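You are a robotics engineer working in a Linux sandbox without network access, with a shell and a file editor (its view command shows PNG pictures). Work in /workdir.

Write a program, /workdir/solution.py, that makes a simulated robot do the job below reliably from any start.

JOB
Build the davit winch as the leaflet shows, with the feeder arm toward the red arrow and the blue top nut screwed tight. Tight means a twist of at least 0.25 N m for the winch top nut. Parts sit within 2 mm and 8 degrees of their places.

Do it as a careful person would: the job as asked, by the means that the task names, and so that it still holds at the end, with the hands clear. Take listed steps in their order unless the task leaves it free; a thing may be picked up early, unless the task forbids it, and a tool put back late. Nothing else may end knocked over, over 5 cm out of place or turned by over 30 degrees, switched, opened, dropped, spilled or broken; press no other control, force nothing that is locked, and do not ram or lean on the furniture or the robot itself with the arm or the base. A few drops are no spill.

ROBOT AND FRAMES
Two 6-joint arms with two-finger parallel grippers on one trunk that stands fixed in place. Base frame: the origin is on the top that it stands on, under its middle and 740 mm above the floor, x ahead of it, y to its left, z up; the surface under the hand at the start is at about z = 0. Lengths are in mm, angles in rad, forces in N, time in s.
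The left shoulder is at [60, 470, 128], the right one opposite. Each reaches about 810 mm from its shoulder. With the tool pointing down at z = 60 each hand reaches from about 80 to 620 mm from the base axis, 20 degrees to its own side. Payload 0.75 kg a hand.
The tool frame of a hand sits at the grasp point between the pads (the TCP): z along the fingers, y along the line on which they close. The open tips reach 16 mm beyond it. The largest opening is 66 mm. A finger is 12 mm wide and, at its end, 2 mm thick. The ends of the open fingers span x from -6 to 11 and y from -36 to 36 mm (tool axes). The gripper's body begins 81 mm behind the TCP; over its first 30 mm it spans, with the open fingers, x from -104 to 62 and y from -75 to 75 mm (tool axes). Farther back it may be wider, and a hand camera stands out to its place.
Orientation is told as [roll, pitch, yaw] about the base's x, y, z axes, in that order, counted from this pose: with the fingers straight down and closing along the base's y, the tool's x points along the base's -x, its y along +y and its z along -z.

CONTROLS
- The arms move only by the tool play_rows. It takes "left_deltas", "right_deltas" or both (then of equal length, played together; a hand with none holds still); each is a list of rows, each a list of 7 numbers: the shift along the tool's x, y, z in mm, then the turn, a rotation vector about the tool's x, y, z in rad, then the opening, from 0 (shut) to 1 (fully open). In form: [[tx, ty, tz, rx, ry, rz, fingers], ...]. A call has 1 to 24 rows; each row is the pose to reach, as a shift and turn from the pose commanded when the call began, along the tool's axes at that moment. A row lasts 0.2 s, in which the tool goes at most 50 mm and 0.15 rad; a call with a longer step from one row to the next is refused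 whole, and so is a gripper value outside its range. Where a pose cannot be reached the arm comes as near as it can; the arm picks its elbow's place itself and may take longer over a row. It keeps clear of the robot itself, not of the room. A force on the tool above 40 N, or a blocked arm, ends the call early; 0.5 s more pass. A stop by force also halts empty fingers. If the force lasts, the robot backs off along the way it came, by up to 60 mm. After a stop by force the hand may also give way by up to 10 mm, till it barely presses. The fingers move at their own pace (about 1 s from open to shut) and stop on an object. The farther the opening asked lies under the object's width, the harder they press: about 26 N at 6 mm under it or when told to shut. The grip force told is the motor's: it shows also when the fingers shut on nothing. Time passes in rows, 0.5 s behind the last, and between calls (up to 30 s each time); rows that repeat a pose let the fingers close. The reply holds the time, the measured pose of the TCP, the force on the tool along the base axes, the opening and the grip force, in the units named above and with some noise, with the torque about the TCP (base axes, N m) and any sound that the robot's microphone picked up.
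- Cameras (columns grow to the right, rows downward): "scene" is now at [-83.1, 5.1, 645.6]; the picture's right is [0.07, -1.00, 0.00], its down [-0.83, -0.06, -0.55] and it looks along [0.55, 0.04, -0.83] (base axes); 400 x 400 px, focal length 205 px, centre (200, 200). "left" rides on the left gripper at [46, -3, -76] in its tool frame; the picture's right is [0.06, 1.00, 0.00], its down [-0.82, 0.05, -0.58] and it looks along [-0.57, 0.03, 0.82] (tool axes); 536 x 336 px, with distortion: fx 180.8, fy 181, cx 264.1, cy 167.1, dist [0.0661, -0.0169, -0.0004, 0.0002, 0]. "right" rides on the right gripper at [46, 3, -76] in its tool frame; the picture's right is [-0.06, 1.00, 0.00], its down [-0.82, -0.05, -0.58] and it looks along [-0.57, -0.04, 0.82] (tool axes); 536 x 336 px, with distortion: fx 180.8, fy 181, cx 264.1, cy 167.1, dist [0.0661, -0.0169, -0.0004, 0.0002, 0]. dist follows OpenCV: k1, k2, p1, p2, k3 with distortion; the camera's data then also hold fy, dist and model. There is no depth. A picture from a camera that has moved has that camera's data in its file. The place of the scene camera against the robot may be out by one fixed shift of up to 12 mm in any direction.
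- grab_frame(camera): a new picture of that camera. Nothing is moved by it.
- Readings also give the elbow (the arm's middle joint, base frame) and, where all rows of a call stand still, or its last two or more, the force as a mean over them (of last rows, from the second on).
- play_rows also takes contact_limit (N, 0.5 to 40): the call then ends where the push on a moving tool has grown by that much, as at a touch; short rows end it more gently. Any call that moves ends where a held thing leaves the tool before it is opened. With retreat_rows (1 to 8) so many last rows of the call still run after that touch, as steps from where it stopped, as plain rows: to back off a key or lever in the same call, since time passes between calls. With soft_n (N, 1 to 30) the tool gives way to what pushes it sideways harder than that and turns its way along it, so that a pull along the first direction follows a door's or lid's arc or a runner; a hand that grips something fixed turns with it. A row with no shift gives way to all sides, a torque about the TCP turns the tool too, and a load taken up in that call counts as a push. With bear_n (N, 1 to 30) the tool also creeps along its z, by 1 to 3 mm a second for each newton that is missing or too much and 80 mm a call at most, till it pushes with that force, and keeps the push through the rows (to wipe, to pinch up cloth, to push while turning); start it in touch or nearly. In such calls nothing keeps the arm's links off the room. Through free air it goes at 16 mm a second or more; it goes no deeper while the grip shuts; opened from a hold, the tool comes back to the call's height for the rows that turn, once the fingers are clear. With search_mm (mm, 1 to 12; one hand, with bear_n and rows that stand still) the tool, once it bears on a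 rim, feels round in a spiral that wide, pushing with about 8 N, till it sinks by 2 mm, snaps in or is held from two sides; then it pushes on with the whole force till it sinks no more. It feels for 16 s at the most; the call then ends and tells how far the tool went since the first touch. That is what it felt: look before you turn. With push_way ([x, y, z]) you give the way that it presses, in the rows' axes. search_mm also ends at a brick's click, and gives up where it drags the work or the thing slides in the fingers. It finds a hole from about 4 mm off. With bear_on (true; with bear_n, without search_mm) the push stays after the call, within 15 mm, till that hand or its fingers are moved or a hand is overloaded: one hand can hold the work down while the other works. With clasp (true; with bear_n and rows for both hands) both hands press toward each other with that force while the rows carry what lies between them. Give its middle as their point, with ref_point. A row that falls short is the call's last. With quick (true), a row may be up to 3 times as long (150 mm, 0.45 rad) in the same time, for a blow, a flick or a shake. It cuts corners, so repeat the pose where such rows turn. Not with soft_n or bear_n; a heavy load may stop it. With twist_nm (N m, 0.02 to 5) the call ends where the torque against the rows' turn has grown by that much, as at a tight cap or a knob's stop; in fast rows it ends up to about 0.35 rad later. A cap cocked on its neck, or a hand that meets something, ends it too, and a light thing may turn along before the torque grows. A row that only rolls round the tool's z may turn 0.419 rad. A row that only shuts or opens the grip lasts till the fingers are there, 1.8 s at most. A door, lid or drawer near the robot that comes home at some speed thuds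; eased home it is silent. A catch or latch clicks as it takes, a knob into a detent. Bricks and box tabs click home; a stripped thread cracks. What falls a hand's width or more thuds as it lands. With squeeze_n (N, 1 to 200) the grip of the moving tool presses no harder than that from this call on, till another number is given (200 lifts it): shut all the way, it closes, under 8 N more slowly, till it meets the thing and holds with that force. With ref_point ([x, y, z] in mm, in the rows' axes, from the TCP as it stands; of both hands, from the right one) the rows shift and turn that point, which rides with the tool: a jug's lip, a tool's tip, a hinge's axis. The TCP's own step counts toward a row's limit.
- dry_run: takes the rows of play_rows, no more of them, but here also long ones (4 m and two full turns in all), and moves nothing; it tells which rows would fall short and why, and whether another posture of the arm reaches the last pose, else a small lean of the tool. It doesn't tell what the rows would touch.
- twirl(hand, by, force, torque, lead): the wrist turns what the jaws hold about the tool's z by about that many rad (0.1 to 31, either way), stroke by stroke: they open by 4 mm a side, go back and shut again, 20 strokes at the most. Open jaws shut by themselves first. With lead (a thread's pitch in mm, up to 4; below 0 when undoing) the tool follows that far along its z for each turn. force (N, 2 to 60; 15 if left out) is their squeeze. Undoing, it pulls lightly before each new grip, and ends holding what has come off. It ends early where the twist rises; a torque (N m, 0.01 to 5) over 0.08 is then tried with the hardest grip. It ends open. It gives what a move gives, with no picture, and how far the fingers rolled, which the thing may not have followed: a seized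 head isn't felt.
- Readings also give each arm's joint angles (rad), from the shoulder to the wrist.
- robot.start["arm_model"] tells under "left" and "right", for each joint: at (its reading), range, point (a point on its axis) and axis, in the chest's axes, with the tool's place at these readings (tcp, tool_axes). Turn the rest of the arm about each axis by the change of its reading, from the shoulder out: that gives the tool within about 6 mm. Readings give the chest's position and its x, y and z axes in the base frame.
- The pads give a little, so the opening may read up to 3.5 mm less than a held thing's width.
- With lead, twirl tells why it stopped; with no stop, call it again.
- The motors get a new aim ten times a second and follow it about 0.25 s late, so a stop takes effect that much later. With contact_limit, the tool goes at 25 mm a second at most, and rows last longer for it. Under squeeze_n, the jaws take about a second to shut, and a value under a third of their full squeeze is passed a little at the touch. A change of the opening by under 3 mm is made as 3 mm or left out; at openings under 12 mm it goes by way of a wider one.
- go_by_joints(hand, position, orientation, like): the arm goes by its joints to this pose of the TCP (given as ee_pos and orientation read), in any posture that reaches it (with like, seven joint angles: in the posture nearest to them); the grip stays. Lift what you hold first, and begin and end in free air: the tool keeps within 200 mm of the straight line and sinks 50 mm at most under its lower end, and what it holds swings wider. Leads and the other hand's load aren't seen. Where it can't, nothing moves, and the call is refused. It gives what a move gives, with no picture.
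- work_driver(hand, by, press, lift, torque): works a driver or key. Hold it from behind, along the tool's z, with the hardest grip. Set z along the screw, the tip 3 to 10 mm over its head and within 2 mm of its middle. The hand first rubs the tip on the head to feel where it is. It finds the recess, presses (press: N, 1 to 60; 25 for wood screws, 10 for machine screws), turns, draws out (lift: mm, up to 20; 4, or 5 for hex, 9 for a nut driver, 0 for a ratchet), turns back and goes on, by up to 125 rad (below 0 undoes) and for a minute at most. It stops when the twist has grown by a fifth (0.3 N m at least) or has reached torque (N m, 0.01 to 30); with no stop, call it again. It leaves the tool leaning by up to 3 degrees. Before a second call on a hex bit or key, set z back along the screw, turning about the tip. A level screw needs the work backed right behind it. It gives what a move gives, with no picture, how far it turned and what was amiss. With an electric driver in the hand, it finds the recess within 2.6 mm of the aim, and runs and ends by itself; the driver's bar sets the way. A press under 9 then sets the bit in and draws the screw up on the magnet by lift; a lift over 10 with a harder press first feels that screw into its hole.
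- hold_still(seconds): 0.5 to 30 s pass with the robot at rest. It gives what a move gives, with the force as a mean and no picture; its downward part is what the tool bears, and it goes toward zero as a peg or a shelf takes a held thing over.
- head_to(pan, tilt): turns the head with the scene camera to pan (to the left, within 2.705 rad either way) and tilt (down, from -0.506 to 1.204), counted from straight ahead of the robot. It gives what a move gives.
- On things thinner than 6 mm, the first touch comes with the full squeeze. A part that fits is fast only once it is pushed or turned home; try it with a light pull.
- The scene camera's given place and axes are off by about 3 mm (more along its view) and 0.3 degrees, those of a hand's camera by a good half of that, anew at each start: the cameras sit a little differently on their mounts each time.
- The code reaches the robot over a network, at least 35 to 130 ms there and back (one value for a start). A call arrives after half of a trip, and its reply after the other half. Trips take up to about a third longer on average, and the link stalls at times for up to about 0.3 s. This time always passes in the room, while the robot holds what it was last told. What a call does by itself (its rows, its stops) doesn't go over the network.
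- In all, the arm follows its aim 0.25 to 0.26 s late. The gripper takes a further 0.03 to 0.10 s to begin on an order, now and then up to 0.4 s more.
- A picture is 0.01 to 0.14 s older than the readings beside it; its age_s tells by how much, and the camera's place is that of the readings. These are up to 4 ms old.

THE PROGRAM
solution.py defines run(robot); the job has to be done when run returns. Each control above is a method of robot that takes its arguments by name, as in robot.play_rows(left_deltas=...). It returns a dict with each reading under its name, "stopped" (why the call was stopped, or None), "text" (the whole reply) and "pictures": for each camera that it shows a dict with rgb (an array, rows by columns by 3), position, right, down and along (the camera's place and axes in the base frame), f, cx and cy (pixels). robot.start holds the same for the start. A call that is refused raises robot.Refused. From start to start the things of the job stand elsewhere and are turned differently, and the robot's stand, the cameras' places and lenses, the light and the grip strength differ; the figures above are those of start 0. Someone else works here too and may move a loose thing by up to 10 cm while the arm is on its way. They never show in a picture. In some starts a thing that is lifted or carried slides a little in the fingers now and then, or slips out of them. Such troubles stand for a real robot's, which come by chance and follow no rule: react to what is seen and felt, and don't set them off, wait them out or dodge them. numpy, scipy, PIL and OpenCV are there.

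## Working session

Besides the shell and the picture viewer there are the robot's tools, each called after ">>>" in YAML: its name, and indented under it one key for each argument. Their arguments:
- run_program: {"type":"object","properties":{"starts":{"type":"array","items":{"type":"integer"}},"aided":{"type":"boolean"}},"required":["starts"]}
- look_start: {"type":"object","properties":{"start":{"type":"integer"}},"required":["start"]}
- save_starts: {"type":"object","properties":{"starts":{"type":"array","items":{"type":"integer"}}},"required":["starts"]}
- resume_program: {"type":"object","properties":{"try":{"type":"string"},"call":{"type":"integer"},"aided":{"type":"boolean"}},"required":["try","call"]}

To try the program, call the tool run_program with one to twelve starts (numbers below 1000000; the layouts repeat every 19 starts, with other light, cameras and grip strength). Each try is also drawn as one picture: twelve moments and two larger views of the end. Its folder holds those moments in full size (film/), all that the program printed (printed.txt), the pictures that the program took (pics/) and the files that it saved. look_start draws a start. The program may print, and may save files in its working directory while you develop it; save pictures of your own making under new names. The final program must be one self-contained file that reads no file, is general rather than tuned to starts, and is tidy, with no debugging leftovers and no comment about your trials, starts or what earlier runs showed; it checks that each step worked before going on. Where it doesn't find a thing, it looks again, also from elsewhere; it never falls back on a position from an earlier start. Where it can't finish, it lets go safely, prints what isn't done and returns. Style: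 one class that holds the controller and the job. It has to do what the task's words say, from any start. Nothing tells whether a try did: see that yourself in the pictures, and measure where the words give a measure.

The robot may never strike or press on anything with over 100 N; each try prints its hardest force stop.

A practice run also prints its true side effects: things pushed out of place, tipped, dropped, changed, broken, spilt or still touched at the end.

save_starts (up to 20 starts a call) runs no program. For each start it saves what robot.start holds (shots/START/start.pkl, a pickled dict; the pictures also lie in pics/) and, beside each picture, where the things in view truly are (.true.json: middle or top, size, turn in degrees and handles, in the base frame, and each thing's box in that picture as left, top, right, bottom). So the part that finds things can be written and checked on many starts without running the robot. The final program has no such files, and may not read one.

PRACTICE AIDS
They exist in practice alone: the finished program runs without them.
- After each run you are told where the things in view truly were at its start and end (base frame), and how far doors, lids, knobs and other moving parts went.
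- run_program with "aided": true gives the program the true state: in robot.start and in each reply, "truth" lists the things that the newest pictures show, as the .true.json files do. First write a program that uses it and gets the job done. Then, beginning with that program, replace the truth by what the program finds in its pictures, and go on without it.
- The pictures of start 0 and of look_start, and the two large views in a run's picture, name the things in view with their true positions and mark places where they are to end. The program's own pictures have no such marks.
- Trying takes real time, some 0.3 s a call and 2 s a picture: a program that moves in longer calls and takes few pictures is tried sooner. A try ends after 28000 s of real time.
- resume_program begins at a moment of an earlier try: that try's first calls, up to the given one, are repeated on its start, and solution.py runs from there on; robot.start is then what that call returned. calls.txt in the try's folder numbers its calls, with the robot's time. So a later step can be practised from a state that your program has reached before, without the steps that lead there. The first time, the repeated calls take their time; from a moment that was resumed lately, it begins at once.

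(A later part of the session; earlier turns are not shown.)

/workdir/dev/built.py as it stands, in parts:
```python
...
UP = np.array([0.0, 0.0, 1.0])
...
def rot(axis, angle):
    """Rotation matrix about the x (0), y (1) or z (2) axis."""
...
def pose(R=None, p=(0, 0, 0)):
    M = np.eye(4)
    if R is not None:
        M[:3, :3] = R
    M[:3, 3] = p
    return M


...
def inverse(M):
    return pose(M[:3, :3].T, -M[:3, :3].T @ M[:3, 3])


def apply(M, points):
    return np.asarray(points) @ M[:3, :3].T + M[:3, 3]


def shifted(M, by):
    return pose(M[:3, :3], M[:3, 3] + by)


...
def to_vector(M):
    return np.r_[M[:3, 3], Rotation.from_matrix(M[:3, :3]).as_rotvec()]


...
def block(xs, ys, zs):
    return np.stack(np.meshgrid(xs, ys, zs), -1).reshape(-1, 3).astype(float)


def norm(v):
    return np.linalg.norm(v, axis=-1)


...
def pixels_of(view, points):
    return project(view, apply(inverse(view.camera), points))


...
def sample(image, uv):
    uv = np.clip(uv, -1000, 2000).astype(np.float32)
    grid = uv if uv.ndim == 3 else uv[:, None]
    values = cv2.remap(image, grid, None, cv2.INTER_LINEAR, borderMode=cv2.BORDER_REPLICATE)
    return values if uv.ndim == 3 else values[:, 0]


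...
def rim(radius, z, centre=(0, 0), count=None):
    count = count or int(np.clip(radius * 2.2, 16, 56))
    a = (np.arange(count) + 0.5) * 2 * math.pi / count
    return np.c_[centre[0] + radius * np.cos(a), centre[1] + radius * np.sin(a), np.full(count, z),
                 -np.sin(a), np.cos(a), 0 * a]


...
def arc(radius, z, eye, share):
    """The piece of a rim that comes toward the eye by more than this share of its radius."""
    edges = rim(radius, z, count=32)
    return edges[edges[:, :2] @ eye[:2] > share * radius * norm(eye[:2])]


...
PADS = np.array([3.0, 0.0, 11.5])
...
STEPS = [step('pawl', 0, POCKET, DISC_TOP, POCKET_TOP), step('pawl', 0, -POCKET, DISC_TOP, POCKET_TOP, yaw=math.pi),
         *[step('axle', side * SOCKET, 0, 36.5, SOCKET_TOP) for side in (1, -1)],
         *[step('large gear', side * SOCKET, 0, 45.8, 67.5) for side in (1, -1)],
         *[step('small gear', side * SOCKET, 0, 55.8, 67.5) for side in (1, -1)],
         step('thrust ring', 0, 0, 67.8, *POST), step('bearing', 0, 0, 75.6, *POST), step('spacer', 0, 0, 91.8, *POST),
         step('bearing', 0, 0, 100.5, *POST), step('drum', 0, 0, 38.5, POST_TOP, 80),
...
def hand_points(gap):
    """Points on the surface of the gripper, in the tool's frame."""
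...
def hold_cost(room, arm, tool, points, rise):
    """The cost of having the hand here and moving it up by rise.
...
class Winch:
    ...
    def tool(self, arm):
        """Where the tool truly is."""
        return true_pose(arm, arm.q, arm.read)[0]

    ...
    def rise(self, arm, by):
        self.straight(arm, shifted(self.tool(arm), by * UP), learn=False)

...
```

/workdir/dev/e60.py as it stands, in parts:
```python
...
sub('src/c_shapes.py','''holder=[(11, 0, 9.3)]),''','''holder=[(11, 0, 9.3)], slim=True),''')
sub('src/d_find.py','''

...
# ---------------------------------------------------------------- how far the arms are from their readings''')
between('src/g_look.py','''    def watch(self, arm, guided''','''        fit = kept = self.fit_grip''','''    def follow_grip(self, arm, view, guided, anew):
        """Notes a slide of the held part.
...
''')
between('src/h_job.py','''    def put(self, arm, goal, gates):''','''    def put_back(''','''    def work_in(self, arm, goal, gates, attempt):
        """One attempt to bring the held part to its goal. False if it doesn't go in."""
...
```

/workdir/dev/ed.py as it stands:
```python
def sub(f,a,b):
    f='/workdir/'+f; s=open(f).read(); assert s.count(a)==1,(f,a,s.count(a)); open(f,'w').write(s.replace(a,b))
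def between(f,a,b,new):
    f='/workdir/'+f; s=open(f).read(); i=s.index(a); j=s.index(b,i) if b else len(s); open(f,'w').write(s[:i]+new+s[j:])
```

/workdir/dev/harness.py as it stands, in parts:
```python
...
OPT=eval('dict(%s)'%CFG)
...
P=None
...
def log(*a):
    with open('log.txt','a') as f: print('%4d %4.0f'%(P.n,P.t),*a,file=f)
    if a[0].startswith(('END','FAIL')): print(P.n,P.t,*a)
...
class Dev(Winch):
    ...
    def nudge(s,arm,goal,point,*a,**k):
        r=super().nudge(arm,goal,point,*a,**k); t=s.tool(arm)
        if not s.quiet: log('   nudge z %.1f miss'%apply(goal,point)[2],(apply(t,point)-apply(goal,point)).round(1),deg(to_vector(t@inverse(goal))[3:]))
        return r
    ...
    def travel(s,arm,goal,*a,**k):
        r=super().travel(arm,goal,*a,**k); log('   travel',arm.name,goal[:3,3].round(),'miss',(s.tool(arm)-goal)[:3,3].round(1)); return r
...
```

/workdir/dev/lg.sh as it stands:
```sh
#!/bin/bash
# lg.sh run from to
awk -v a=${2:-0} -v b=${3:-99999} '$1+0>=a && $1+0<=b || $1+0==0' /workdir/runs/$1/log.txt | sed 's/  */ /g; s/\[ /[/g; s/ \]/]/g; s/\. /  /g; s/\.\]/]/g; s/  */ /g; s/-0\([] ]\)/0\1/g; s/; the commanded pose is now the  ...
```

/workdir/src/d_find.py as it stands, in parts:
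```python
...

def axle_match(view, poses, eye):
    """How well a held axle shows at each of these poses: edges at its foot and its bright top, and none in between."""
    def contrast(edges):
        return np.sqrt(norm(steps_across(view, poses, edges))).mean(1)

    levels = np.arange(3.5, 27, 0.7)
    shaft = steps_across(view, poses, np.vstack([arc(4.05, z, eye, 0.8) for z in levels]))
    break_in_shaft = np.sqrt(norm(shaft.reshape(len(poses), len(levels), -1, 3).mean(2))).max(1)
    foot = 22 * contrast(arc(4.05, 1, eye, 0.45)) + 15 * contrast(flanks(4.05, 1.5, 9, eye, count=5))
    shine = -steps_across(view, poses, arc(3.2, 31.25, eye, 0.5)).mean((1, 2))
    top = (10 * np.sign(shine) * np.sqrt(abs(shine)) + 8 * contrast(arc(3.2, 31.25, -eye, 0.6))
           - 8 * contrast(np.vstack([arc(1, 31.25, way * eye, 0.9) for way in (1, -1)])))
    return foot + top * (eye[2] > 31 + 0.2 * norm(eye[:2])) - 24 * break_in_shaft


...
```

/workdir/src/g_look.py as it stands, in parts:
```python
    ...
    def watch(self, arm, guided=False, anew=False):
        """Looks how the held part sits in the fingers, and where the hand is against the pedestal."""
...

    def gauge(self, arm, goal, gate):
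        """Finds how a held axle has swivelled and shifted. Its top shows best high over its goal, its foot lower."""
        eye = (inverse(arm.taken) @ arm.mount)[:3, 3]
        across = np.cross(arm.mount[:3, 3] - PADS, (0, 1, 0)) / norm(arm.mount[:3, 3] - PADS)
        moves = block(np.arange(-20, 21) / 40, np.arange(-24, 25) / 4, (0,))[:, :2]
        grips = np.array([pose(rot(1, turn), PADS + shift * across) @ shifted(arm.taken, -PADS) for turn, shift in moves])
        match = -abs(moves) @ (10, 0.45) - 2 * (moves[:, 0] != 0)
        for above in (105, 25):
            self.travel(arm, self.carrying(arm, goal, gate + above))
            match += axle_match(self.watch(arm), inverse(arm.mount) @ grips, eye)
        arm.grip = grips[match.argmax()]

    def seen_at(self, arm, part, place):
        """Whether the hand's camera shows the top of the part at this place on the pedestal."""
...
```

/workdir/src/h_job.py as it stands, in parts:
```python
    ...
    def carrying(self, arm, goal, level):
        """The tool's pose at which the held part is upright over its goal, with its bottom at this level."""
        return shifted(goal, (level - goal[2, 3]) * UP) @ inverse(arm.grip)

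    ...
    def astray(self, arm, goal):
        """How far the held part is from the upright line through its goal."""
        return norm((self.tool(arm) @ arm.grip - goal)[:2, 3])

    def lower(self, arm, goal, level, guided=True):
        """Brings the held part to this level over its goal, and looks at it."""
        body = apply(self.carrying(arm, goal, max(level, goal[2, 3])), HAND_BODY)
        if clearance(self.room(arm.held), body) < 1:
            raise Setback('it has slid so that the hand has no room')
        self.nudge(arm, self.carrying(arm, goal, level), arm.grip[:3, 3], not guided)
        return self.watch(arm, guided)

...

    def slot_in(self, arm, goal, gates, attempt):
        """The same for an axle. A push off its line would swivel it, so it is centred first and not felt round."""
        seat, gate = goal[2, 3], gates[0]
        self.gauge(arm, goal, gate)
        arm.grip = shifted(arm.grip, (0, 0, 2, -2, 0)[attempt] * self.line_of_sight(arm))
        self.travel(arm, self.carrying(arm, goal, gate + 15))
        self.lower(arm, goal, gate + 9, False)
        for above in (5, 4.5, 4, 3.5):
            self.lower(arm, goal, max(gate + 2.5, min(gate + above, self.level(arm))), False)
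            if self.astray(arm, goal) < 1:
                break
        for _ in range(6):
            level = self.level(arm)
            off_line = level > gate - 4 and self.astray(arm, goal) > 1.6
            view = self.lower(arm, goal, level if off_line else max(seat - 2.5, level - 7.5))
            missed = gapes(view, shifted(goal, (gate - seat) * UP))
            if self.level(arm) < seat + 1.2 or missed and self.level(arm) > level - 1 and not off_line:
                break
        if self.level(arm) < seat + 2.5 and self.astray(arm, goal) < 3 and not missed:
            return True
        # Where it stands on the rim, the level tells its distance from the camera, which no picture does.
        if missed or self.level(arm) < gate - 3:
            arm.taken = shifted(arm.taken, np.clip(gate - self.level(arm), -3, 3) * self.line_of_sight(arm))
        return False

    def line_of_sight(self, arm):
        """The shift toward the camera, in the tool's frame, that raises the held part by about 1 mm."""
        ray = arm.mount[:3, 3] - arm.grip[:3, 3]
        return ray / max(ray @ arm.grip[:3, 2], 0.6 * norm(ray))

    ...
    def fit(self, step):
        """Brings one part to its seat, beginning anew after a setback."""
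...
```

```bash
cd /workdir; cat dev/harness.py; cat dev/sh.sh; dev/sh.sh 047_start152 | cut -c1-200 | head -120
```

```text
import sys,pickle,time,os,traceback,copy
np.set_printoptions(precision=2,suppress=True,linewidth=200)
OPT=eval('dict(%s)'%CFG)
class Proxy:
    press=told=0
    def __init__(s,r,n=0): s.r=r; s.start=r.start; s.Refused=r.Refused; s.n=n; s.t=0; s.view=None
    def __getattr__(s,k):
        def f(**kw):
            if s.n>OPT.get('calls',1600): raise RuntimeError('call budget')
            try: rep=getattr(s.r,k)(**kw)
            except s.Refused as e: log('REFUSED',k,str(e)[:300]); raise
            s.press=max(s.press,float(str(rep.get('hardest press of base, trunk or arm so far','0')).split()[0]))
            if s.press>s.told: s.told=s.press; log('PRESS',s.press)
            for a in rep:
                if 'sound' in a or 'heard' in a or 'micro' in a: log('SOUND',a,rep[a])
            s.n+=1; s.t=rep.get('t',s.t)
            o={a:b for a,b in kw.items() if 'deltas' not in a and a!='camera'}
            if k=='go_by_joints': log('   regain',kw['hand'],np.round(np.array(rep[kw['hand']+'_ee_pos'])-kw['position'],1),rep['stopped'] or '')
            elif k!='grab_frame' and (o or rep.get('stopped') or 'short' in rep['text'] or 'note' in rep['text'].lower()):
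                keys=[a for a in rep if a not in('stopped','text','pictures')]
                log('   CALL',k,{a:(np.round(b,2).tolist() if isinstance(b,list) else b) for a,b in o.items()},'| stopped:',rep.get('stopped'),'|',' '.join(l for l in rep['text'].split('\n') if not any(l.startswith(a+':') for a in keys)))
            return rep
        return f
P=None
FALLEN={k:f for k,f in STRAYS if f.standing}
def upgrade(w):
    for a in w.arms:
        if len(a.errors)<26: a.errors=np.r_[a.errors,0,0,0]; a.doubt=np.pad(a.doubt,(0,3)); a.doubt[20:]=0; a.doubt[:,20:]=0
    for p in w.loose+w.fitted: p.form=(FALLEN if getattr(p.form,'standing',None) else ASKEW if getattr(p.form,'askew',0) else BARE if SHAPES[p.kind].holder and not p.form.holder else SHAPES)[p.kind]
    w.letdowns=[]; w.failed_holds=[]
BARE={k:f for k,f in STRAYS if not f.askew and not f.standing}
ASKEW={k:f for k,f in STRAYS if f.askew}
def log(*a):
    with open('log.txt','a') as f: print('%4d %4.0f'%(P.n,P.t),*a,file=f)
    if a[0].startswith(('END','FAIL')): print(P.n,P.t,*a)
_fit=fit_outline
def fit_outline(view,outline,*a,**k):
    r=_fit(view,outline,*a,**k)
    if hasattr(view,'marks'): view.marks.append((r.pose,outline(inverse(r.pose)[:3,3]),r.support,view.blind.copy(),r.count))
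    return r
_observe=observe
def observe(arm,view,outline,place,spread,*a,**k):
    r=_observe(arm,view,outline,place,spread,*a,**k); observe.last=r; observe.support=view.marks[-1][2] if getattr(view,'marks',None) else 0
    return r
def flush():
    v=P.view; P.view=None
    if v is None or not OPT.get('draw',1): return
    sc=3; im=cv2.resize(v.rgb,None,fx=sc,fy=sc,interpolation=cv2.INTER_CUBIC); im=(255*(im/255.)**.7).astype(np.uint8)
    for i,(M,e,sup,v.blind,_) in enumerate(v.marks):
        if len(v.marks)>8 and sup<.5: continue
        Q=apply(M,e[:,:3]); uv=project(v,Q); ok=(Q[:,2]>15)&in_sight(v,uv)
        for u in uv[ok]: cv2.circle(im,tuple(np.round(((u+.5)*sc-.5)*4).astype(int).tolist()),3,[(0,255,255),(255,0,255),(255,255,0),(0,255,0)][i%4],-1,cv2.LINE_AA,2)
    os.makedirs('ov',exist_ok=True); cv2.imwrite('ov/%04d.jpg'%v.n,im[::-1,::-1,::-1],[1,88])
def lean_of(M): return math.acos(min(1.0, max(-1.0, M[2, 2])))
def deg(a): return np.round(np.degrees(a),1)
class Dev(Winch):
    def snap(s,name):
        d={k:v for k,v in s.__dict__.items() if k not in('robot',)}; d['reply']={k:v for k,v in s.reply.items() if k!='pictures'}
        os.makedirs('st',exist_ok=True); pickle.dump((P.n,d),open('st/%s.pkl'%name,'wb')); log('SNAP',name)
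    def look(s,arm):
        flush(); v=super().look(arm); v.marks=[]; v.n=P.n; P.view=v
        if OPT.get('keep',1):
            os.makedirs('vw',exist_ok=True); d={k:x for k,x in s.__dict__.items() if k not in('robot','reply')}
            pickle.dump((d,arm.name,{k:x for k,x in v.__dict__.items() if k not in('soft','blind')}),open('vw/%04d.pkl'%P.n,'wb'))
        return v
    ped=''
    def sight_pedestal(s,arm,view,first=None):
        a=s.tool(arm); ok=super().sight_pedestal(arm,view,first); r=observe.last
        s.ped='ped %s'%('%.2f/%d odd %.1f d %s'%(r.support,r.count,r.oddness,(s.tool(arm)-a)[:3,3].round(1)) if r else 'none %.2f'%observe.support)
        if not arm.held and s.floor!=MAT: log('  ',arm.name,s.ped)
        return ok
    def settle(s,arm,view,part,fit):
        a=part.place; t=s.tool(arm); super().settle(arm,view,part,fit)
        log('   part %.2f/%d odd %.1f'%(fit.support,fit.count,fit.oddness),'at',part.place[:2,3].round(1),deg(yaw_of(part.place)),('z %.1f lean %s'%(part.place[2,3],deg(part.place[:2,2])) if part.form.askew else ''),'moved',(part.place-a)[:2,3].round(1),'arm',(s.tool(arm)-t)[:3,3].round(1),'|',s.ped)
    def nudge(s,arm,goal,point,*a,**k):
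        r=super().nudge(arm,goal,point,*a,**k); t=s.tool(arm)
        if not s.quiet: log('   nudge z %.1f miss'%apply(goal,point)[2],(apply(t,point)-apply(goal,point)).round(1),deg(to_vector(t@inverse(goal))[3:]))
        return r
    def straight(s,arm,goal,*a,**k):
        r=super().straight(arm,goal,*a,**k); t=s.tool(arm)
        log('   straight z %.1f miss'%goal[2,3],(t-goal)[:3,3].round(1),deg(to_vector(t@inverse(goal))[3:]),'F',s.reply[arm.name+'_force']); return r
    def travel(s,arm,goal,*a,**k):
        r=super().travel(arm,goal,*a,**k); log('   travel',arm.name,goal[:3,3].round(),'miss',(s.tool(arm)-goal)[:3,3].round(1)); return r
    def set_gap(s,arm,gap,**k):
        super().set_gap(arm,gap,**k); log('   gap',round(gap,1),'->',arm.gap,s.reply[arm.name+'_grasp_force'])
    def watch(s,arm,*a,**k):
        g=arm.grip; s.ped=''
        try: return super().watch(arm,*a,**k)
        finally:
            M=inverse(getattr(s,'goal',s.pedestal))@s.tool(arm)@arm.grip
            log('   watch',['%.2f/%d'%(m[2],m[4]) for m in P.view.marks[:-1]] if P.view else '','dgrip',(arm.grip-g)[:3,3].round(1),deg(to_vector(arm.grip@inverse(g))[3:]),'off',M[:3,3].round(1),deg(to_vector(M)[3:]),'|',s.ped)
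    def feel(s,arm,*a,**k):
        t=s.tool(arm); r=super().feel(arm,*a,**k); log('   FELT',(s.tool(arm)-t)[:3,3].round(1),'level %.1f'%s.level(arm),'F',s.reply[arm.name+'_force']); return r
    def follow(s,arm,path,pace=1.0,learn=True,**k):
        q0,c0,l0=arm.q,joints_for(arm,arm.command),arm.lags.copy(); r=super().follow(arm,path,pace,learn,**k)
        with open('lags.pkl','ab') as f: pickle.dump(dict(n=P.n,arm=arm.name,q0=q0,c0=c0,q=arm.q,c=joints_for(arm,arm.command),path=np.array(path),lags=l0,ok=r,learn=learn,held=arm.held and arm.held.kind,F=s.reply[arm.name+'_force']),f)
        return r
    def lower(s,arm,goal,level,*a,**k):
        s.quiet=1
        try: r=super().lower(arm,goal,level,*a,**k)
        finally: s.quiet=0
        M=inverse(goal)@s.tool(arm)@arm.grip
        log('   lower %.1f -> %.1f'%(level,s.level(arm)),M[:2,3].round(1),deg(to_vector(M)[3:]),'F',np.round(s.reply[arm.name+'_force'])); return r
    def gauge(s,arm,*a):
        super().gauge(arm,*a); M=pose(p=-PADS)@arm.grip@inverse(arm.taken)@pose(p=PADS); log('GAUGE turn %.3f shift'%to_vector(M)[4],M[:3,3].round(1))
        e=lambda eye:np.vstack([rim(3.2,31.25),arc(4.05,1,eye,.2)]); G=inverse(arm.mount)@arm.grip; P.view.marks.append((G,e(inverse(G)[:3,3]),1,0*P.view.blind,9))
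    def slot_in(s,arm,*a):
        r=super().slot_in(arm,*a); log('SLOT' if r else 'RETRY slot'); return r
    quiet=0
    def next_leg(s,step):
        t=time.time(); l=super().next_leg(step); part=l.part; s.goal=l.goal
        k=link_clearance(s.room(),l.arm,joints_for(l.arm,shifted(grasp_pose(part.form,part.place,l.hold,l.tilt),-l.arm.errors[FOOT])))
        log('PLAN',part.kind+(' FALLEN rights=%s'%l.rights if part.form.standing else ''),l.arm.name,'cost %.1f link %.0f tilt'%(l.cost,k),deg(l.tilt),'yaw',deg(wrap(yaw_of(part.place)+l.hold.yaw)),deg(wrap(yaw_of(l.goal)+l.hold.yaw)),'from',part.place[:2,3].round(),'to',l.goal[:3,3].round(),'%.1fs'%(time.time()-t)); return l
    def pass_gate(s,arm,goal,gate,*a):
        r=super().pass_gate(arm,goal,gate,*a)
        if not r: log('RETRY gate',gate)
        return r
    def sink(s,arm,goal,level):
        r=super().sink(arm,goal,level)
        if not r: log('RETRY sink',level)
        return r
    def press_home(s,arm,goal,*a):
        r=super().press_home(arm,goal,*a)
        if not r: log('RETRY home')
        return r
    def put(s,arm,goal,*a,**k):
        s.goal=goal
        if getattr(s,'drop',None) and s.drop[0]==arm.held.kind:
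            _,x,y,z,tip=s.drop; s.drop=(getattr(s,'drops',None) or [None]).pop(0); R=(s.tool(arm)@arm.grip)[:3,:3]
            while clearance(s.room(arm.held),apply(pose(R@rot(1,tip),(x,y,z))@inverse(arm.grip),hand_points(66)))<6: z+=5
            log('DROP from',z); s.travel(arm,pose(R@rot(1,tip),(x,y,z))@inverse(arm.grip)); s.set_gap(arm,arm.gap+25); s.rise(arm,45); s.set_gap(arm,0); raise Setback('test drop')
        return super().put(arm,goal,*a,**k)
    def seen_at(s,arm,part,place):
        r=super().seen_at(arm,part,place); m=P.view.marks[-1]
        log('SEEN' if r else 'UNSEEN',part.kind,'%.2f/%d'%(m[2],m[4]),(inverse(place)@P.view.camera@m[0])[:3,3].round(1),s.ped); return r
    def recover(s,leg):
        log('SETBACK',leg.part.kind,sys.exc_info()[1]); s.leg=leg; s.snap('r%04d'%P.n); r=super().recover(leg); log('RECOVERED',r); return r
    def approach(s,leg):
        r=super().approach(leg)
        if not r: log('RETRY plan')
        return r
    def roll(s,arm,angle,*a,**k):
        q=arm.q[5]; r=super().roll(arm,angle,*a,**k)
        log('   roll %.2f did %.2f'%(angle,arm.q[5]-q),r,'tip',((s.tool(arm)-s.pedestal)[:3,3]-15.5*UP).round(1),'lean',deg(lean_of(s.tool(arm)@pose(POINTING_DOWN))),'twist %.2f'%s.twist(arm),'gap',arm.gap); return r
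    def pull_tight(s,arm,idle):
        s.tw=[]; r=super().pull_tight(arm,idle); log('TIGHT',r,np.round(s.tw,2),'gap',arm.gap); return r
    tw=[]
    def twist(s,arm):
        t=super().twist(arm); s.tw.append(t); return t
    def tighten(s,nut):
        s.k=18; s.snap('18'); super().tighten(nut)
    def fit(s,step):
        s.k=[st is step for st in STEPS].index(True); s.snap('%02d'%s.k); super().fit(step)
    def survey(s,*a,**k):
        n=len(s.loose); r=super().survey(*a,**k)
        for p in s.loose[n:]: log('   found','FALLEN' if p.form.standing else 'ASKEW %s'%deg(p.place[:2,2]) if p.form.askew else '',p.kind,p.place[:3,3].round(1),deg(yaw_of(p.place)),'%.2f'%p.score)
        return r
    def calibrate(s,arm,*a):
        super().calibrate(arm,*a); log('CAL',arm.name,(arm.errors[:11]*1000).round(),arm.errors[11:14].round(1),'ped',s.pedestal[:2,3].round(1),deg(yaw_of(s.pedestal)),'leaflet',s.leaflet[:2,3].round())
def run(robot):
    global P
    P=Proxy(robot); t0=time.time()
    try:
        if 'resume' in OPT:
            x=pickle.load(open('/workdir/runs/'+OPT['resume'],'rb'))
            P.n,d=x if len(x)==2 else (int(OPT['resume'][-8:-4]),dict(x[0],reply={}))
            w=Dev.__new__(Dev); w.__dict__.update(d); w.robot=P
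            upgrade(w)
            if 'code' in OPT: globals()['w']=w; exec(open('/workdir/dev/'+OPT['code']).read(),globals()); return
            for k in range(OPT.get('first',w.k),OPT.get('upto',18)): w.fit(STEPS[k])
            if OPT.get('upto',18)==18: w.tighten(w.fitted[-1])
            w.leave()
        elif 'upto' in OPT:
            w=Dev(P); w.prepare()
            for k in range(OPT['upto']): w.fit(STEPS[k])
            w.leave()
        else: Dev(P).build()
    except Exception as e: log('TRACE',traceback.format_exc()[-1500:]); log('FAIL',repr(e))
    finally: flush(); log('END wall %.0f'%(time.time()-t0))
#!/bin/bash
# short log: lowers joined on a line
dev/lg.sh $1 $2 $3 | grep -v -E "watch|part 0|nudge|travel|straight|SNAP" | awk '/lower/{printf " |%s>%s %s %s", $4,$6,$7,$8; f=1; next} {if(f)print ""; f=0; print substr($0,1,140)}'
 108 0 PLAN axle left cost 0.9 link 27 tilt 20.0 yaw -70.0 -94.6 from [301 -70] to [385 108 36] 2.0s
 118 185 gap 0 -> 6.6 24.9
 124 192 GAUGE turn 0.000 shift [0 0 0]
 |54.2>53.3 [1 0.2] |50.2>51.9 [1.1 0.4] |49.7>45.4 [-2.3 1.1] |47.7>46.5 [-1.6 -0.1] |47.7>48.0 [0.8 0.4] |40.5>41.2 [-0.1 -0.4] |34.0>35.7 [-0.4 -0.3]
 139 206 SLOT
 139 206 TEST none 0
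 144 213 GAUGE turn -0.025 shift [0 0 0]
 |54.2>53.4 [1.3 -0.2] |50.2>51.1 [0.8 0] |43.6>42.9 [0.3 -0.3] |35.4>35.0 [0.1 -1.1]
 153 222 SLOT
 153 222 TEST mouth 4
 |43.3>39.1 [-0.5 -0.3]
 162 232 GAUGE turn -0.100 shift [-0.5 0 -0.2]
 |54.2>51.5 [0.3 0] |50.2>50.8 [-0.1 -0.4] |43.3>43.0 [0.1 0]
 169 239 SETBACK axle it has slid so that the hand has no room
 173 244 GAUGE turn -0.075 shift [-0.2 0 -0.1]
 |27.3>25.7 [-1 2] |23.3>25.1 [1.6 -2.1] |22.8>23.3 [0 -0.7] |15.8>16.4 [0.1 -1.2] |8.9>14.9 [1 -2.9] |14.9>9.6 [-0.9 1.5]
 186 256 SLOT
 186 256 TEST mouth -4
 |43.3>43.6 [0 -0.8]
 195 265 GAUGE turn -0.200 shift [-1.6 0 -0.8]
 |27.3>29.3 [-0.2 1.9] |23.3>22.1 [0 0.5] |14.6>15.6 [0.1 0.5] |8.1>8.1 [0 -0.4]
 204 274 SLOT
 204 274 TEST deep 4
 211 281 GAUGE turn -0.225 shift [-1.6 0 -0.8]
 |27.3>40.4 [1.5 -1.5] |23.3>19.5 [-1.4 2.1]
 216 286 PRESS 34.0
 |20.8>20.0 [1.1 -0.1] |20.8>20.6 [-0.7 0]
 220 289 PRESS 35.0
 |13.1>13.4 [0.1 -0.5] |6.5>6.9 [-0.2 -0.1]
 224 293 SLOT
 226 295 gap 14.3 -> 14.8 0.1
 227 296 RECOVERED False
 227 296 PLAN axle left cost 0.9 link 27 tilt 20.0 yaw -70.0 -94.6 from [302 -70] to [385 108 36] 1.9s
 236 307 gap 0 -> 6.8 25.1
 242 315 GAUGE turn 0.000 shift [-0.2 0 -0.1]
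 |54.2>53.7 [0.8 -0.7] |50.2>50.8 [-0.2 -0.4] |43.3>43.5 [0 0.3] |36.0>36.2 [0 -0.1]
 251 324 SLOT
 253 327 gap 14.3 -> 14.8 0.1
 255 328 SEEN axle 0.79/19 [-0.1 0 -0.3] ped 0.93/132 odd 0.5 d [-0.1 0.2 -0.1]
 255 328 PLAN axle right cost 0.9 link 258 tilt 20.0 yaw 70.0 65.4 from [344 -112] to [334 57 36] 1.0s
 265 345 gap 0 -> 6.6 25.1
 271 351 GAUGE turn 0.000 shift [0 0 0]
 |54.2>56.4 [-0.9 1.3] |50.2>50.2 [-0.9 0.8] |49.7>49.3 [-1 -0.1] |41.8>44.7 [0 0.4] |37.2>36.4 [-0.4 -0.6]
 282 362 SLOT
 282 362 TEST none 0
 287 368 GAUGE turn 0.000 shift [-1.1 0 -0.5]
 |54.2>47.9 [-3.3 -4.6] |47.9>47.6 [-0.1 -1.3] |47.7>46.4 [-1.2 -0.3] |47.7>46.5 [-0.5 -0.2] |39.0>40.8 [0.2 0.5] |34.0>36.9 [0.4 1.1]
 300 380 SLOT
 300 380 TEST mouth -5
 |43.3>37.2 [-0.5 -0.6]
 309 389 GAUGE turn 0.050 shift [-0.4 0 -0.2]
 |54.2>54.0 [-1.1 -0.2] |50.2>49.9 [-0.4 -0.2] |42.4>43.8 [-0.1 -0.1] |36.3>38.6 [0.8 2.2] |34.0>36.2 [0.5 1.2]
 320 400 SLOT
 320 400 TEST mouth 5
 |43.3>38.3 [0 0.3]
 329 409 GAUGE turn 0.000 shift [-1.1 0 -0.5]
 |54.2>54.2 [-0.1 -0.2] |50.2>51.7 [0.5 1.2] |49.7>49.8 [-0.5 0.1] |42.3>42.5 [-0.5 0.1] |35.0>36.4 [0 0.1]
 340 419 SLOT
 340 419 TEST deep -4
 347 427 GAUGE turn 0.050 shift [-0.9 0 -0.4]
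 |54.2>53.2 [-1.7 -0.1] |50.2>52.5 [0.4 1.3] |49.7>50.1 [-0.3 0.4] |42.6>43.6 [0.1 -0.5] |36.1>43.1 [0.5 1.1] |35.6>43.0 [0.8 1.8] |43.0>42.9 [0.7 1.8] |42.9>38.5 [0 1.1] |34.0>36.1 [0 0.6]
 366 443 SLOT
 368 446 gap 14.3 -> 14.8 0.0
 370 447 SEEN axle 0.96/23 [-0.1 -0.1 -0.1] ped 0.85/109 odd 0.6 d [0.2 -0.1 0]
 370 447 END wall 570
```

```bash
cd /workdir; cp -r src src_047; cat src/e_plan.py; cat dev/ed.py
```

```text
from d_find import *  #DEV


# ---------------------------------------------------------------- room for the arms

MAST = (0, 10, 50, 0, 700)
HAND_BODY = np.vstack([block((-27, 0, 27), np.linspace(-75, 75, 11), (-77,)),
                       block((-27, 27), np.linspace(-75, 75, 11), (-100,)),
                       block((-104, -88, -72, -57), (-22, 0, 22), (-85, -130)),
                       block((-42, 45, 62), (-20, 0, 20), (-81, -110)), block((-35, 35), (-40, 0, 40), (-135, -170))])


def hand_points(gap):
    """Points on the surface of the gripper, in the tool's frame."""
    z = np.array([15.5, 8, 0, -10, -20, -30, -42, -55, -66])
    far, near = np.interp(-z, (-15.5, 55), (-3, -27)), np.interp(-z, (-15.5, 55), (8.5, 30))
    thick = np.interp(-z, (-15.5, 10, 40, 55), (2.5, 8.5, 23, 32))
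    finger = np.vstack([np.c_[x, gap / 2 + y, z] for x in (far, (far + near) / 2, near) for y in (0 * z, thick)])
    return np.vstack([finger, finger * (1, -1, 1), HAND_BODY])


def part_points(form):
    return np.vstack([rim(radius, z, (x, 0), 12)[:, :3] for x, radius, low, high in form.bulk for z in (low, high)])


def cylinders_of(bulk, place):
    """Rows of (x, y, radius, bottom, top) for a thing at this place."""
    z = place[2, 3]
    return [(*apply(place, (x, 0, 0))[:2], radius, z + low, z + high) for x, radius, low, high in bulk]


def holder_of(part):
    return cylinders_of([(0, *tier) for tier in part.holder], part.place)


def sunk_depth(holder):
    """How far a part has to be lifted to come free of its holder."""
    return max([max(high, 8) for _, _, high in holder] + [0])


def bulk_of(part):
    return cylinders_of(part.form.bulk, part.place) + holder_of(part)


def beyond(*gaps):
    gaps = np.stack(np.broadcast_arrays(*gaps), -1)
    return norm(np.maximum(gaps, 0)) + np.minimum(gaps.max(-1), 0)


def from_leaflet(leaflet, points):
    along, across, z = apply(inverse(leaflet), points).T
    off = np.c_[across - LEAFLET.ridge, z - LEAFLET.height]
    slopes = np.where(off[:, :1] < 0, LEAFLET.foot, -LEAFLET.foot) - LEAFLET.ridge
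    slopes = np.c_[slopes, np.full(len(z), -LEAFLET.height)]
    off -= np.clip((off * slopes).sum(1) / (slopes ** 2).sum(1), 0, 1)[:, None] * slopes
    return beyond(abs(along) - LEAFLET.length / 2, norm(off) * np.where(off[:, 1] > 0, 1, -1))


def clearance(room, points, floor=True):
    """How near these points come to anything in the room; low things may stand anywhere beside the mat."""
    low, high = points.min(0), points.max(0)
    things = room.cylinders
    reach = things[:, 2:3] + 40
    things = things[((things[:, :2] > low[:2] - reach) & (things[:, :2] < high[:2] + reach)).all(1)
                    & (things[:, 4] > low[2] - 40)]
    x, y, z = apply(inverse(room.pedestal), points).T
    least = min(40.0, beyond(abs(x) - 90, abs(y) - 85, z - PLATE_TOP).min(), low[2] - room.floor if floor else 40.0,
                from_leaflet(room.leaflet, points).min() - 8)
    inside = (room.mat.half + 26 - abs(apply(inverse(room.mat.place), points)[:, :2])).min(1)
    least = min(least, beyond(inside, points[:, 2] - BESIDE_MAT).min())
    if len(things):
        radial = np.hypot(points[:, :1] - things[:, 0], points[:, 1:2] - things[:, 1]) - things[:, 2]
        least = min(least, beyond(radial, points[:, 2:] - things[:, 4]).min())
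    return least


def from_mast(points):
    return (norm(points[:, :2] - MAST[:2]) - MAST[2]).min()


def link_clearance(room, arm, q):
    """How far the surfaces of upper arm and forearm stay from the leaflet and the mast."""
    _, points, axes = forward(arm, q)
    shoulder, elbow, wrist = points[1:4] + arm.errors[FOOT]
    corner = shoulder + arm.upper * math.cos(arm.bend) * (math.sin(q[1]) * heading(q[0]) + math.cos(q[1]) * UP)
    share = np.linspace(0.1, 1, 24)[:, None]
    points = np.vstack([a + share * (b - a) + side * width * axes[1] for side in (-1, 0, 1)
                        for a, b, width in ((shoulder, corner, 50), (elbow, wrist, 30))])
    return min(from_leaflet(room.leaflet, points).min(), from_mast(points)) - 24


def strain(room, arm, tool):
    """How awkward this pose is for the arm; infinite if it is out of range or the links have no room."""
    q = joints_for(arm, shifted(tool, -arm.errors[FOOT]))
    if q is None or not 0.3 < q[4] < 2.1 or abs(q[3]) > 1.9 or q[2] < 0.25:
        return math.inf
    if (q < arm.limits[:, 0] + 0.12).any() or (q > arm.limits[:, 1] - 0.12).any():
        return math.inf
    spare = link_clearance(room, arm, q)
    if spare < -16:
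        return math.inf
    return (8 * max(0.0, 1 - spare / 25) ** 2 + 30 * max(0.0, 0.85 - q[2]) ** 2 + 0.5 * q[3] ** 2 + 0.05 * q[5] ** 2
            + 8 * max(0.0, q[4] - 1.8) ** 2 + 8 * max(0.0, 0.7 - q[4]) ** 2)


def grasp_pose(form, place, hold, tilt):
    """The tool's pose with the pads across the part's axis and the lowest point of the fingers at their level."""
    R = tool_axes(hold.yaw, tilt)
    tcp = (hold.x, 0, 0) - R @ PADS
    tcp[2] = form.level - min((R @ (x, 0, 15.5))[2] for x in (-2, 8.3))
    return place @ pose(R, tcp)


def hold_cost(room, arm, tool, points, rise):
    """The cost of having the hand here and moving it up by rise.

    It grows as the arm is strained, the fingers are short of room, the camera can't see the ground, or much the
    same hold has failed before.
    """
    cost = strain(room, arm, tool)
    if cost < math.inf:
        cost = max(cost, strain(room, arm, shifted(tool, (rise + 25) * UP)))
    points = apply(tool, points)
    if cost == math.inf or apply(tool, HAND_BODY)[:, 2].min() < MAT + 8:
        return math.inf
    free = clearance(room, np.vstack([points + up * UP for up in (0, 12, 30)]), floor=False)
    if free < 1:
        return math.inf
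    tilt = -math.asin(tool[2, 0])
    cost += 6 * sum(norm(to_vector(inverse(hold) @ tool) * (1, 1, 1, 70, 70, 70)) < 20 for hold in room.failed_holds)
    return (cost + 6 * max(0.0, 1 - free / 8) ** 2 + 8 * max(0.0, 1 - from_mast(points) / 35) ** 2
            + 2 * (tilt - 0.2) ** 2 + 30 * max(0.0, tilt - 1.05 + points[:, 2].min() / 300))


def hold_costs(room, arms, form, place, rise, slack, holds=None):
    """The cost of each way to hold a part at this place, by arm, tilt and hold; the fingers are to open by slack."""
    costs = []
    for hold in holds or form.holds:
        points = np.vstack([hand_points(hold.width), hand_points(min(66, hold.width + slack))[:-len(HAND_BODY)]])
        costs.append([[hold_cost(room, arm, grasp_pose(form, place, hold, tilt), points, rise) for tilt in form.tilts]
                      for arm in arms])
    return np.moveaxis(costs, 0, -1)


def setting_down(form, costs, goal, gates):
    """The ways to end a leg at the goal, with the part turned as far as it looks the same.

    Their costs go by arm, tilt, hold and ending, their goals by hold and ending.
    """
    yaws = np.array([hold.yaw for hold in form.holds])
    turns = yaws - yaws[:, None]
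    alike = abs(wrap(turns, form.period)) < 1e-6 if form.period else np.full(turns.shape, True)
    return Record(costs=np.where(alike, costs[..., None, :], math.inf), gates=gates, rights=False,
                  goals=[[goal @ pose(rot(2, turn)) for turn in row] for row in turns])


def standing_up(room, arms, form, places, gates):
    """The ways to end a leg with a fallen part upright at one of these places, turned as it suits the hand."""
    goals = [place @ pose(rot(2, turn)) for place in places for turn in np.arange(0, TURN, TURN / 18)]
    costs = np.full((len(arms), len(form.tilts), len(form.holds), len(goals)), math.inf)
    for i, hold in enumerate(form.holds[:form.ends]):
        for j, goal in enumerate(goals):
            rise = max([goal[2, 3], *gates]) - goal[2, 3]
            costs[..., i, j] = hold_costs(room, arms, form, goal @ inverse(hold.stands), rise, 8, [hold])[..., 0]
    return Record(costs=costs, gates=gates, rights=True, goals=[goals] * len(form.holds))


def best_leg(form, arms, from_costs, endings):
    """The cheapest way to take a part at one place and to end in one of the given ways."""
    costs = from_costs[..., None] + endings.costs
    a, t, i, j = np.unravel_index(costs.argmin(), costs.shape)
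    return Record(cost=costs[a, t, i, j], form=form, arm=arms[a], tilt=form.tilts[t], hold=form.holds[i],
                  goal=endings.goals[i][j], gates=endings.gates, rights=endings.rights)


def vantages(room, arm, target, distance):
    """Poses of the tool from which its camera has the target well in view, the best first."""
    found, points = [], hand_points(66)
    natural = math.atan2(*(target - arm.shoulder)[1::-1])
    for swing, slope, _ in np.radians(block((-60, -40, -20, 0, 20, 40, 60), (40, 50, 60, 70, 80), (0,))):
        R = tool_axes(natural + swing, math.radians(82) - slope)
        eye = target + distance * (math.sin(slope) * UP - math.cos(slope) * heading(natural + swing))
        tool = pose(R, eye - R @ arm.mount[:3, 3])
        cost = strain(room, arm, tool) + 6 * (slope - 1.2) ** 2
        if cost < 6 and clearance(room, apply(tool, points)) > 19:
            found.append(Record(cost=cost, tool=tool))
    return sorted(found, key=lambda vantage: vantage.cost)


def route(room, arm, start, goal, points):
    """Joint angles along a free way between two poses of the tool, or None.

    If need be the tool rises at either end, and the waist or the wrist turns before or after the other joints.
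    """
    def sweep(a, b):
        count = int(abs(b - a) @ (600, 600, 450, 150, 200, 80) / 25) + 1
        return a + np.arange(1, count + 1)[:, None] / count * (b - a)

    def free(qs, margin):
        return all(clearance(room, apply(shifted(forward(arm, q)[0], arm.errors[FOOT]), points)) > margin
                   and link_clearance(room, arm, q) > spare for q in qs)

    def column(end):
        steps = [within_reach(arm, end)]
        margin = min(6.0, clearance(room, apply(end, points)) - 1.5)
        for rise in range(30, 301, 30):
            higher = within_reach(arm, shifted(end, rise * UP))
            if higher is None or not 0.2 < higher[4] < 2.15 or not free([higher], margin):
                break
            steps.append(higher)
        return steps

    ends = [within_reach(arm, end) for end in (start, goal)]
    if ends[0] is None or ends[1] is None:
        return None
    spare = min(10.0, *[link_clearance(room, arm, q) - 2 for q in ends])
    ups, downs = column(start), column(goal)
    pairs = sorted(np.ndindex(len(ups), len(downs)), key=lambda p: (sum(p), abs(p[0] - p[1])))
    joint = np.arange(6)
    direct, detours = [joint < 0], [joint == 0, joint != 0, joint == 5, joint != 5]
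    for margin, ways in ((18, direct), (9, direct), (14, detours), (3, direct + detours)):
        roomy = [[free([q], margin) for q in steps] for steps in (ups, downs)]
        for i, j, first in ((i, j, first) for i, j in pairs if roomy[0][i] and roomy[1][j] for first in ways):
            corner = np.where(first, downs[j], ups[i])
            across = np.vstack([sweep(ups[i], corner), sweep(corner, downs[j])])
            if free(across[::3], margin) and free(across, margin):
                return np.array(ups[:i + 1] + list(across) + downs[:j][::-1])
    return None
def sub(f,a,b):
    f='/workdir/'+f; s=open(f).read(); assert s.count(a)==1,(f,a,s.count(a)); open(f,'w').write(s.replace(a,b))
def between(f,a,b,new):
    f='/workdir/'+f; s=open(f).read(); i=s.index(a); j=s.index(b,i) if b else len(s); open(f,'w').write(s[:i]+new+s[j:])
```

```bash
cd /workdir/dev; cat > e61.py <<'EOF'
from ed import *
between('src/g_look.py','    def gauge(self','    def seen_at(','''    def gauge(self, arm, goal, gate):
        """How a held axle has swivelled and shifted. Its top shows best high over its goal, its foot lower."""
        eye = (inverse(arm.taken) @ arm.mount)[:3, 3]
        moves = block(np.arange(-20, 21) / 40, np.arange(-24, 25) / 4, (0,))[:, :2]
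        poses = inverse(arm.mount) @ np.array([swivelled(arm, *move) for move in moves])
        match = -abs(moves) @ (10, 0.45) - 2 * (moves[:, 0] != 0)
        for above in (105, 25):
            self.travel(arm, self.carrying(arm, goal, gate + above))
            match += axle_match(self.watch(arm), poses, eye)
        return moves[match.argmax()]

''')
sub('src/d_find.py','def axle_match(','''def swivelled(arm, turn, shift):
    """The grip once the part has turned between the pads, and shifted across the camera's line of sight."""
    ray = arm.mount[:3, 3] - PADS
    return pose(rot(1, turn), PADS + shift * np.cross(ray, (0, 1, 0)) / norm(ray)) @ shifted(arm.taken, -PADS)


def axle_match(''')
between('src/h_job.py','    def slot_in(self','    def line_of_sight(','''    def aim_axle(self, arm, goal, gate, nearer):
        """Centres the held axle's foot just over its hole, and gives the grip that it will have once it is in.

        The hand makes up for a swivel as far as it has room; the hole has to straighten the rest.
        """
        turn, shift = self.gauge(arm, goal, gate)
        room, points, turns = self.room(arm.held), hand_points(arm.gap), np.linspace(0, turn, 5)
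        grips = [shifted(swivelled(arm, part, shift), nearer * self.line_of_sight(arm)) for part in turns]
        costs = [hold_cost(room, arm, goal @ inverse(grip), points, 15) for grip in grips] - 15 * abs(turns)
        straightened = grips[costs.argmin()]
        arm.grip = pose(straightened[:3, :3], grips[-1][:3, 3])
        self.travel(arm, self.carrying(arm, goal, gate + 15))
        self.lower(arm, goal, gate + 9, False)
        for above in (5, 4.5, 4, 3.5):
            self.lower(arm, goal, max(gate + 2.5, min(gate + above, self.level(arm))), False)
            if self.astray(arm, goal) < 1:
                break
        return straightened

    def slot_in(self, arm, goal, gates, attempt):
        """One attempt to put an axle in. A push off its line would swivel it, so it is not felt round."""
        seat, gate = goal[2, 3], gates[0]
        straightened = self.aim_axle(arm, goal, gate, (0, 0, 2, -2, 0)[attempt])
        for _ in range(7):
            level = self.level(arm)
            off_line = level > gate - 4 and self.astray(arm, goal) > 1.6
            push = 2 * (level < gate - 0.8) if off_line else 7.5
            view = self.lower(arm, goal, max(seat - 2.5, level - push))
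            missed = gapes(view, shifted(goal, (gate - seat) * UP))
            stuck = self.level(arm) > level - 1 and not off_line
            if not missed and (stuck or self.level(arm) < gate - 0.8):
                arm.grip = straightened
            if self.level(arm) < seat + 1.2 or missed and stuck:
                break
        if self.level(arm) < seat + 2.5 and self.astray(arm, goal) < 3 and not missed:
            return True
        # Where it stands on the rim, the level tells its distance from the camera, which no picture does.
        if missed or self.level(arm) < gate - 3:
            arm.taken = shifted(arm.taken, np.clip(gate - self.level(arm), -3, 3) * self.line_of_sight(arm))
        return False

''')
between('dev/harness.py','    def gauge(s,arm,*a):','    def slot_in(s','''    def gauge(s,arm,*a):
        r=super().gauge(arm,*a); log('GAUGE turn %.3f shift %.2f'%tuple(r))
        e=lambda eye:np.vstack([rim(3.2,31.25),arc(4.05,1,eye,.2)]); G=inverse(arm.mount)@swivelled(arm,*r); P.view.marks.append((G,e(inverse(G)[:3,3]),1,0*P.view.blind,9)); return r
    def aim_axle(s,arm,*a):
        r=super().aim_axle(arm,*a); log('AIM hand turn %.3f rest %.1f'%(to_vector(r@inverse(arm.taken))[4],norm((r-arm.grip)[:3,3]))); return r
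''')
sub('dev/harness.py','def flush():','''_gapes=gapes
def gapes(view,mouth):
    eye=apply(inverse(mouth),view.camera[:3,3])
    hole,around=[sample(view.soft,pixels_of(view,apply(mouth,arc(radius,0,eye,0.75)[:,:3]))).mean() for radius in (2.2,6.3)]
    gapes.ratios.append(round(float(hole/around),2)); return _gapes(view,mouth)
gapes.ratios=[]
def flush():''')
sub('dev/harness.py',"r=super().slot_in(arm,*a); log('SLOT' if r else 'RETRY slot'); return r","gapes.ratios=[]; r=super().slot_in(arm,*a); log('SLOT' if r else 'RETRY slot',gapes.ratios); return r")
EOF
python3 e61.py; cat > t21.py <<'EOF'
# repeated insertions of each axle, with disturbances (only at the pedestal); then a put-back
def disturb(arm,goal,kind,dx):
    h=w.tool(arm)[:3,0]*(1,1,0); h/=norm(h); log('TEST',kind,dx)
    if kind=='mouth': w.lower(arm,goal,43.3)
    if kind!='none': w.nudge(arm,shifted(w.tool(arm),dx*h),arm.grip[:3,3],False); w.watch(arm); 
    w.rise(arm,30)
tests=OPT.get('tests',[[('mouth',5),('mouth',6),('mouth',-6),('mouth',-6),('deep',7),('deep',-7)],[('mouth',-6),('mouth',-6),('mouth',6),('mouth',6),('deep',-7),('deep',7)]])
_slot=Dev.slot_in
def slot(s,arm,goal,gates,attempt):
    r=_slot(s,arm,goal,gates,attempt)
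    while r and todo and gates[0]>40:
        disturb(arm,goal,*todo.pop(0))
        for k in range(5):
            r=_slot(s,arm,goal,gates,k)
            if r: break
            s.rise(arm,max(10,70-s.level(arm)))
    return r
Dev.slot_in=slot
for k in (2,3):
    todo=list(tests[k-2]); w.fit(STEPS[k])
EOF
cd ..; python3 dev/build.py "resume='045_start152/st/02.pkl',code='t21.py'"; awk 'length>120' dev/built.py; python3 -c "import solution"
```

```text
(no output)
```

>>> resume_program:
  try: "045_start152"
  call: 108

```text
start 152: the program ran to its end; ended at 509 s after 328 calls; force stops 0; side effects: none; picture: runs/048_start152/film.png
truly, at the start (base frame, mm): gear axle middle [339.0, -120.0, 25.0], turned 45.0 degrees; large winch gear middle [297.0, -163.0, 14.0], turned 45.0 degrees; small winch gear middle [251.0, -209.0, 14.0], turned 45.0 degrees; gear axle middle [297.0, -78.0, 25.0], turned 45.0 degrees; large winch gear middle [255.0, -120.0, 14.0], turned 45.0 degrees; thrust ring middle [233.0, -28.0, 13.0], turned 45.0 degrees; roller bearing middle [177.0, -85.0, 17.0], turned 45.0 degrees; bearing spacer middle [124.0, -138.0, 14.0], turned 45.0 degrees; roller bearing middle [124.0, -32.0, 17.0], turned 45.0 degrees; winch drum middle [453.0, 240.0, 49.0], turned 45.0 degrees; black tailing jaw middle [544.0, 106.0, 16.0], turned 45.0 degrees; grey tailing jaw middle [619.0, 180.0, 16.0], turned 45.0 degrees; line feeder arm middle [590.0, 300.0, 30.0], turned 45.0 degrees; winch spindle middle [182.0, 30.0, 58.0], turned 45.0 degrees; winch top nut middle [679.0, 240.0, 16.0], turned 45.0 degrees; winch leaflet middle [197.0, 266.0, 133.0], turned 43.0 degrees
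truly, at the end (base frame, mm): gear axle middle [332.0, 49.0, 53.0], turned 33.0 degrees; large winch gear middle [297.0, -163.0, 14.0], turned 45.0 degrees; winch pawl middle [383.0, 49.0, 47.0], turned -135.0 degrees; gear axle middle [383.0, 100.0, 53.0], turned 31.0 degrees; large winch gear middle [255.0, -120.0, 14.0], turned 45.0 degrees; winch pawl middle [332.0, 100.0, 47.0], turned 45.0 degrees; thrust ring middle [233.0, -28.0, 13.0], turned 45.0 degrees; roller bearing middle [177.0, -85.0, 17.0], turned 45.0 degrees; bearing spacer middle [124.0, -138.0, 14.0], turned 45.0 degrees; roller bearing middle [124.0, -32.0, 17.0], turned 45.0 degrees; winch drum middle [453.0, 240.0, 49.0], turned 45.0 degrees; black tailing jaw middle [545.0, 106.0, 16.0], turned 45.0 degrees; grey tailing jaw middle [619.0, 180.0, 16.0], turned 45.0 degrees; line feeder arm middle [590.0, 300.0, 30.0], turned 45.0 degrees; winch spindle middle [182.0, 30.0, 58.0], turned 45.0 degrees; winch top nut middle [679.0, 240.0, 16.0], turned 45.0 degrees
436 508.3 END wall 870
```

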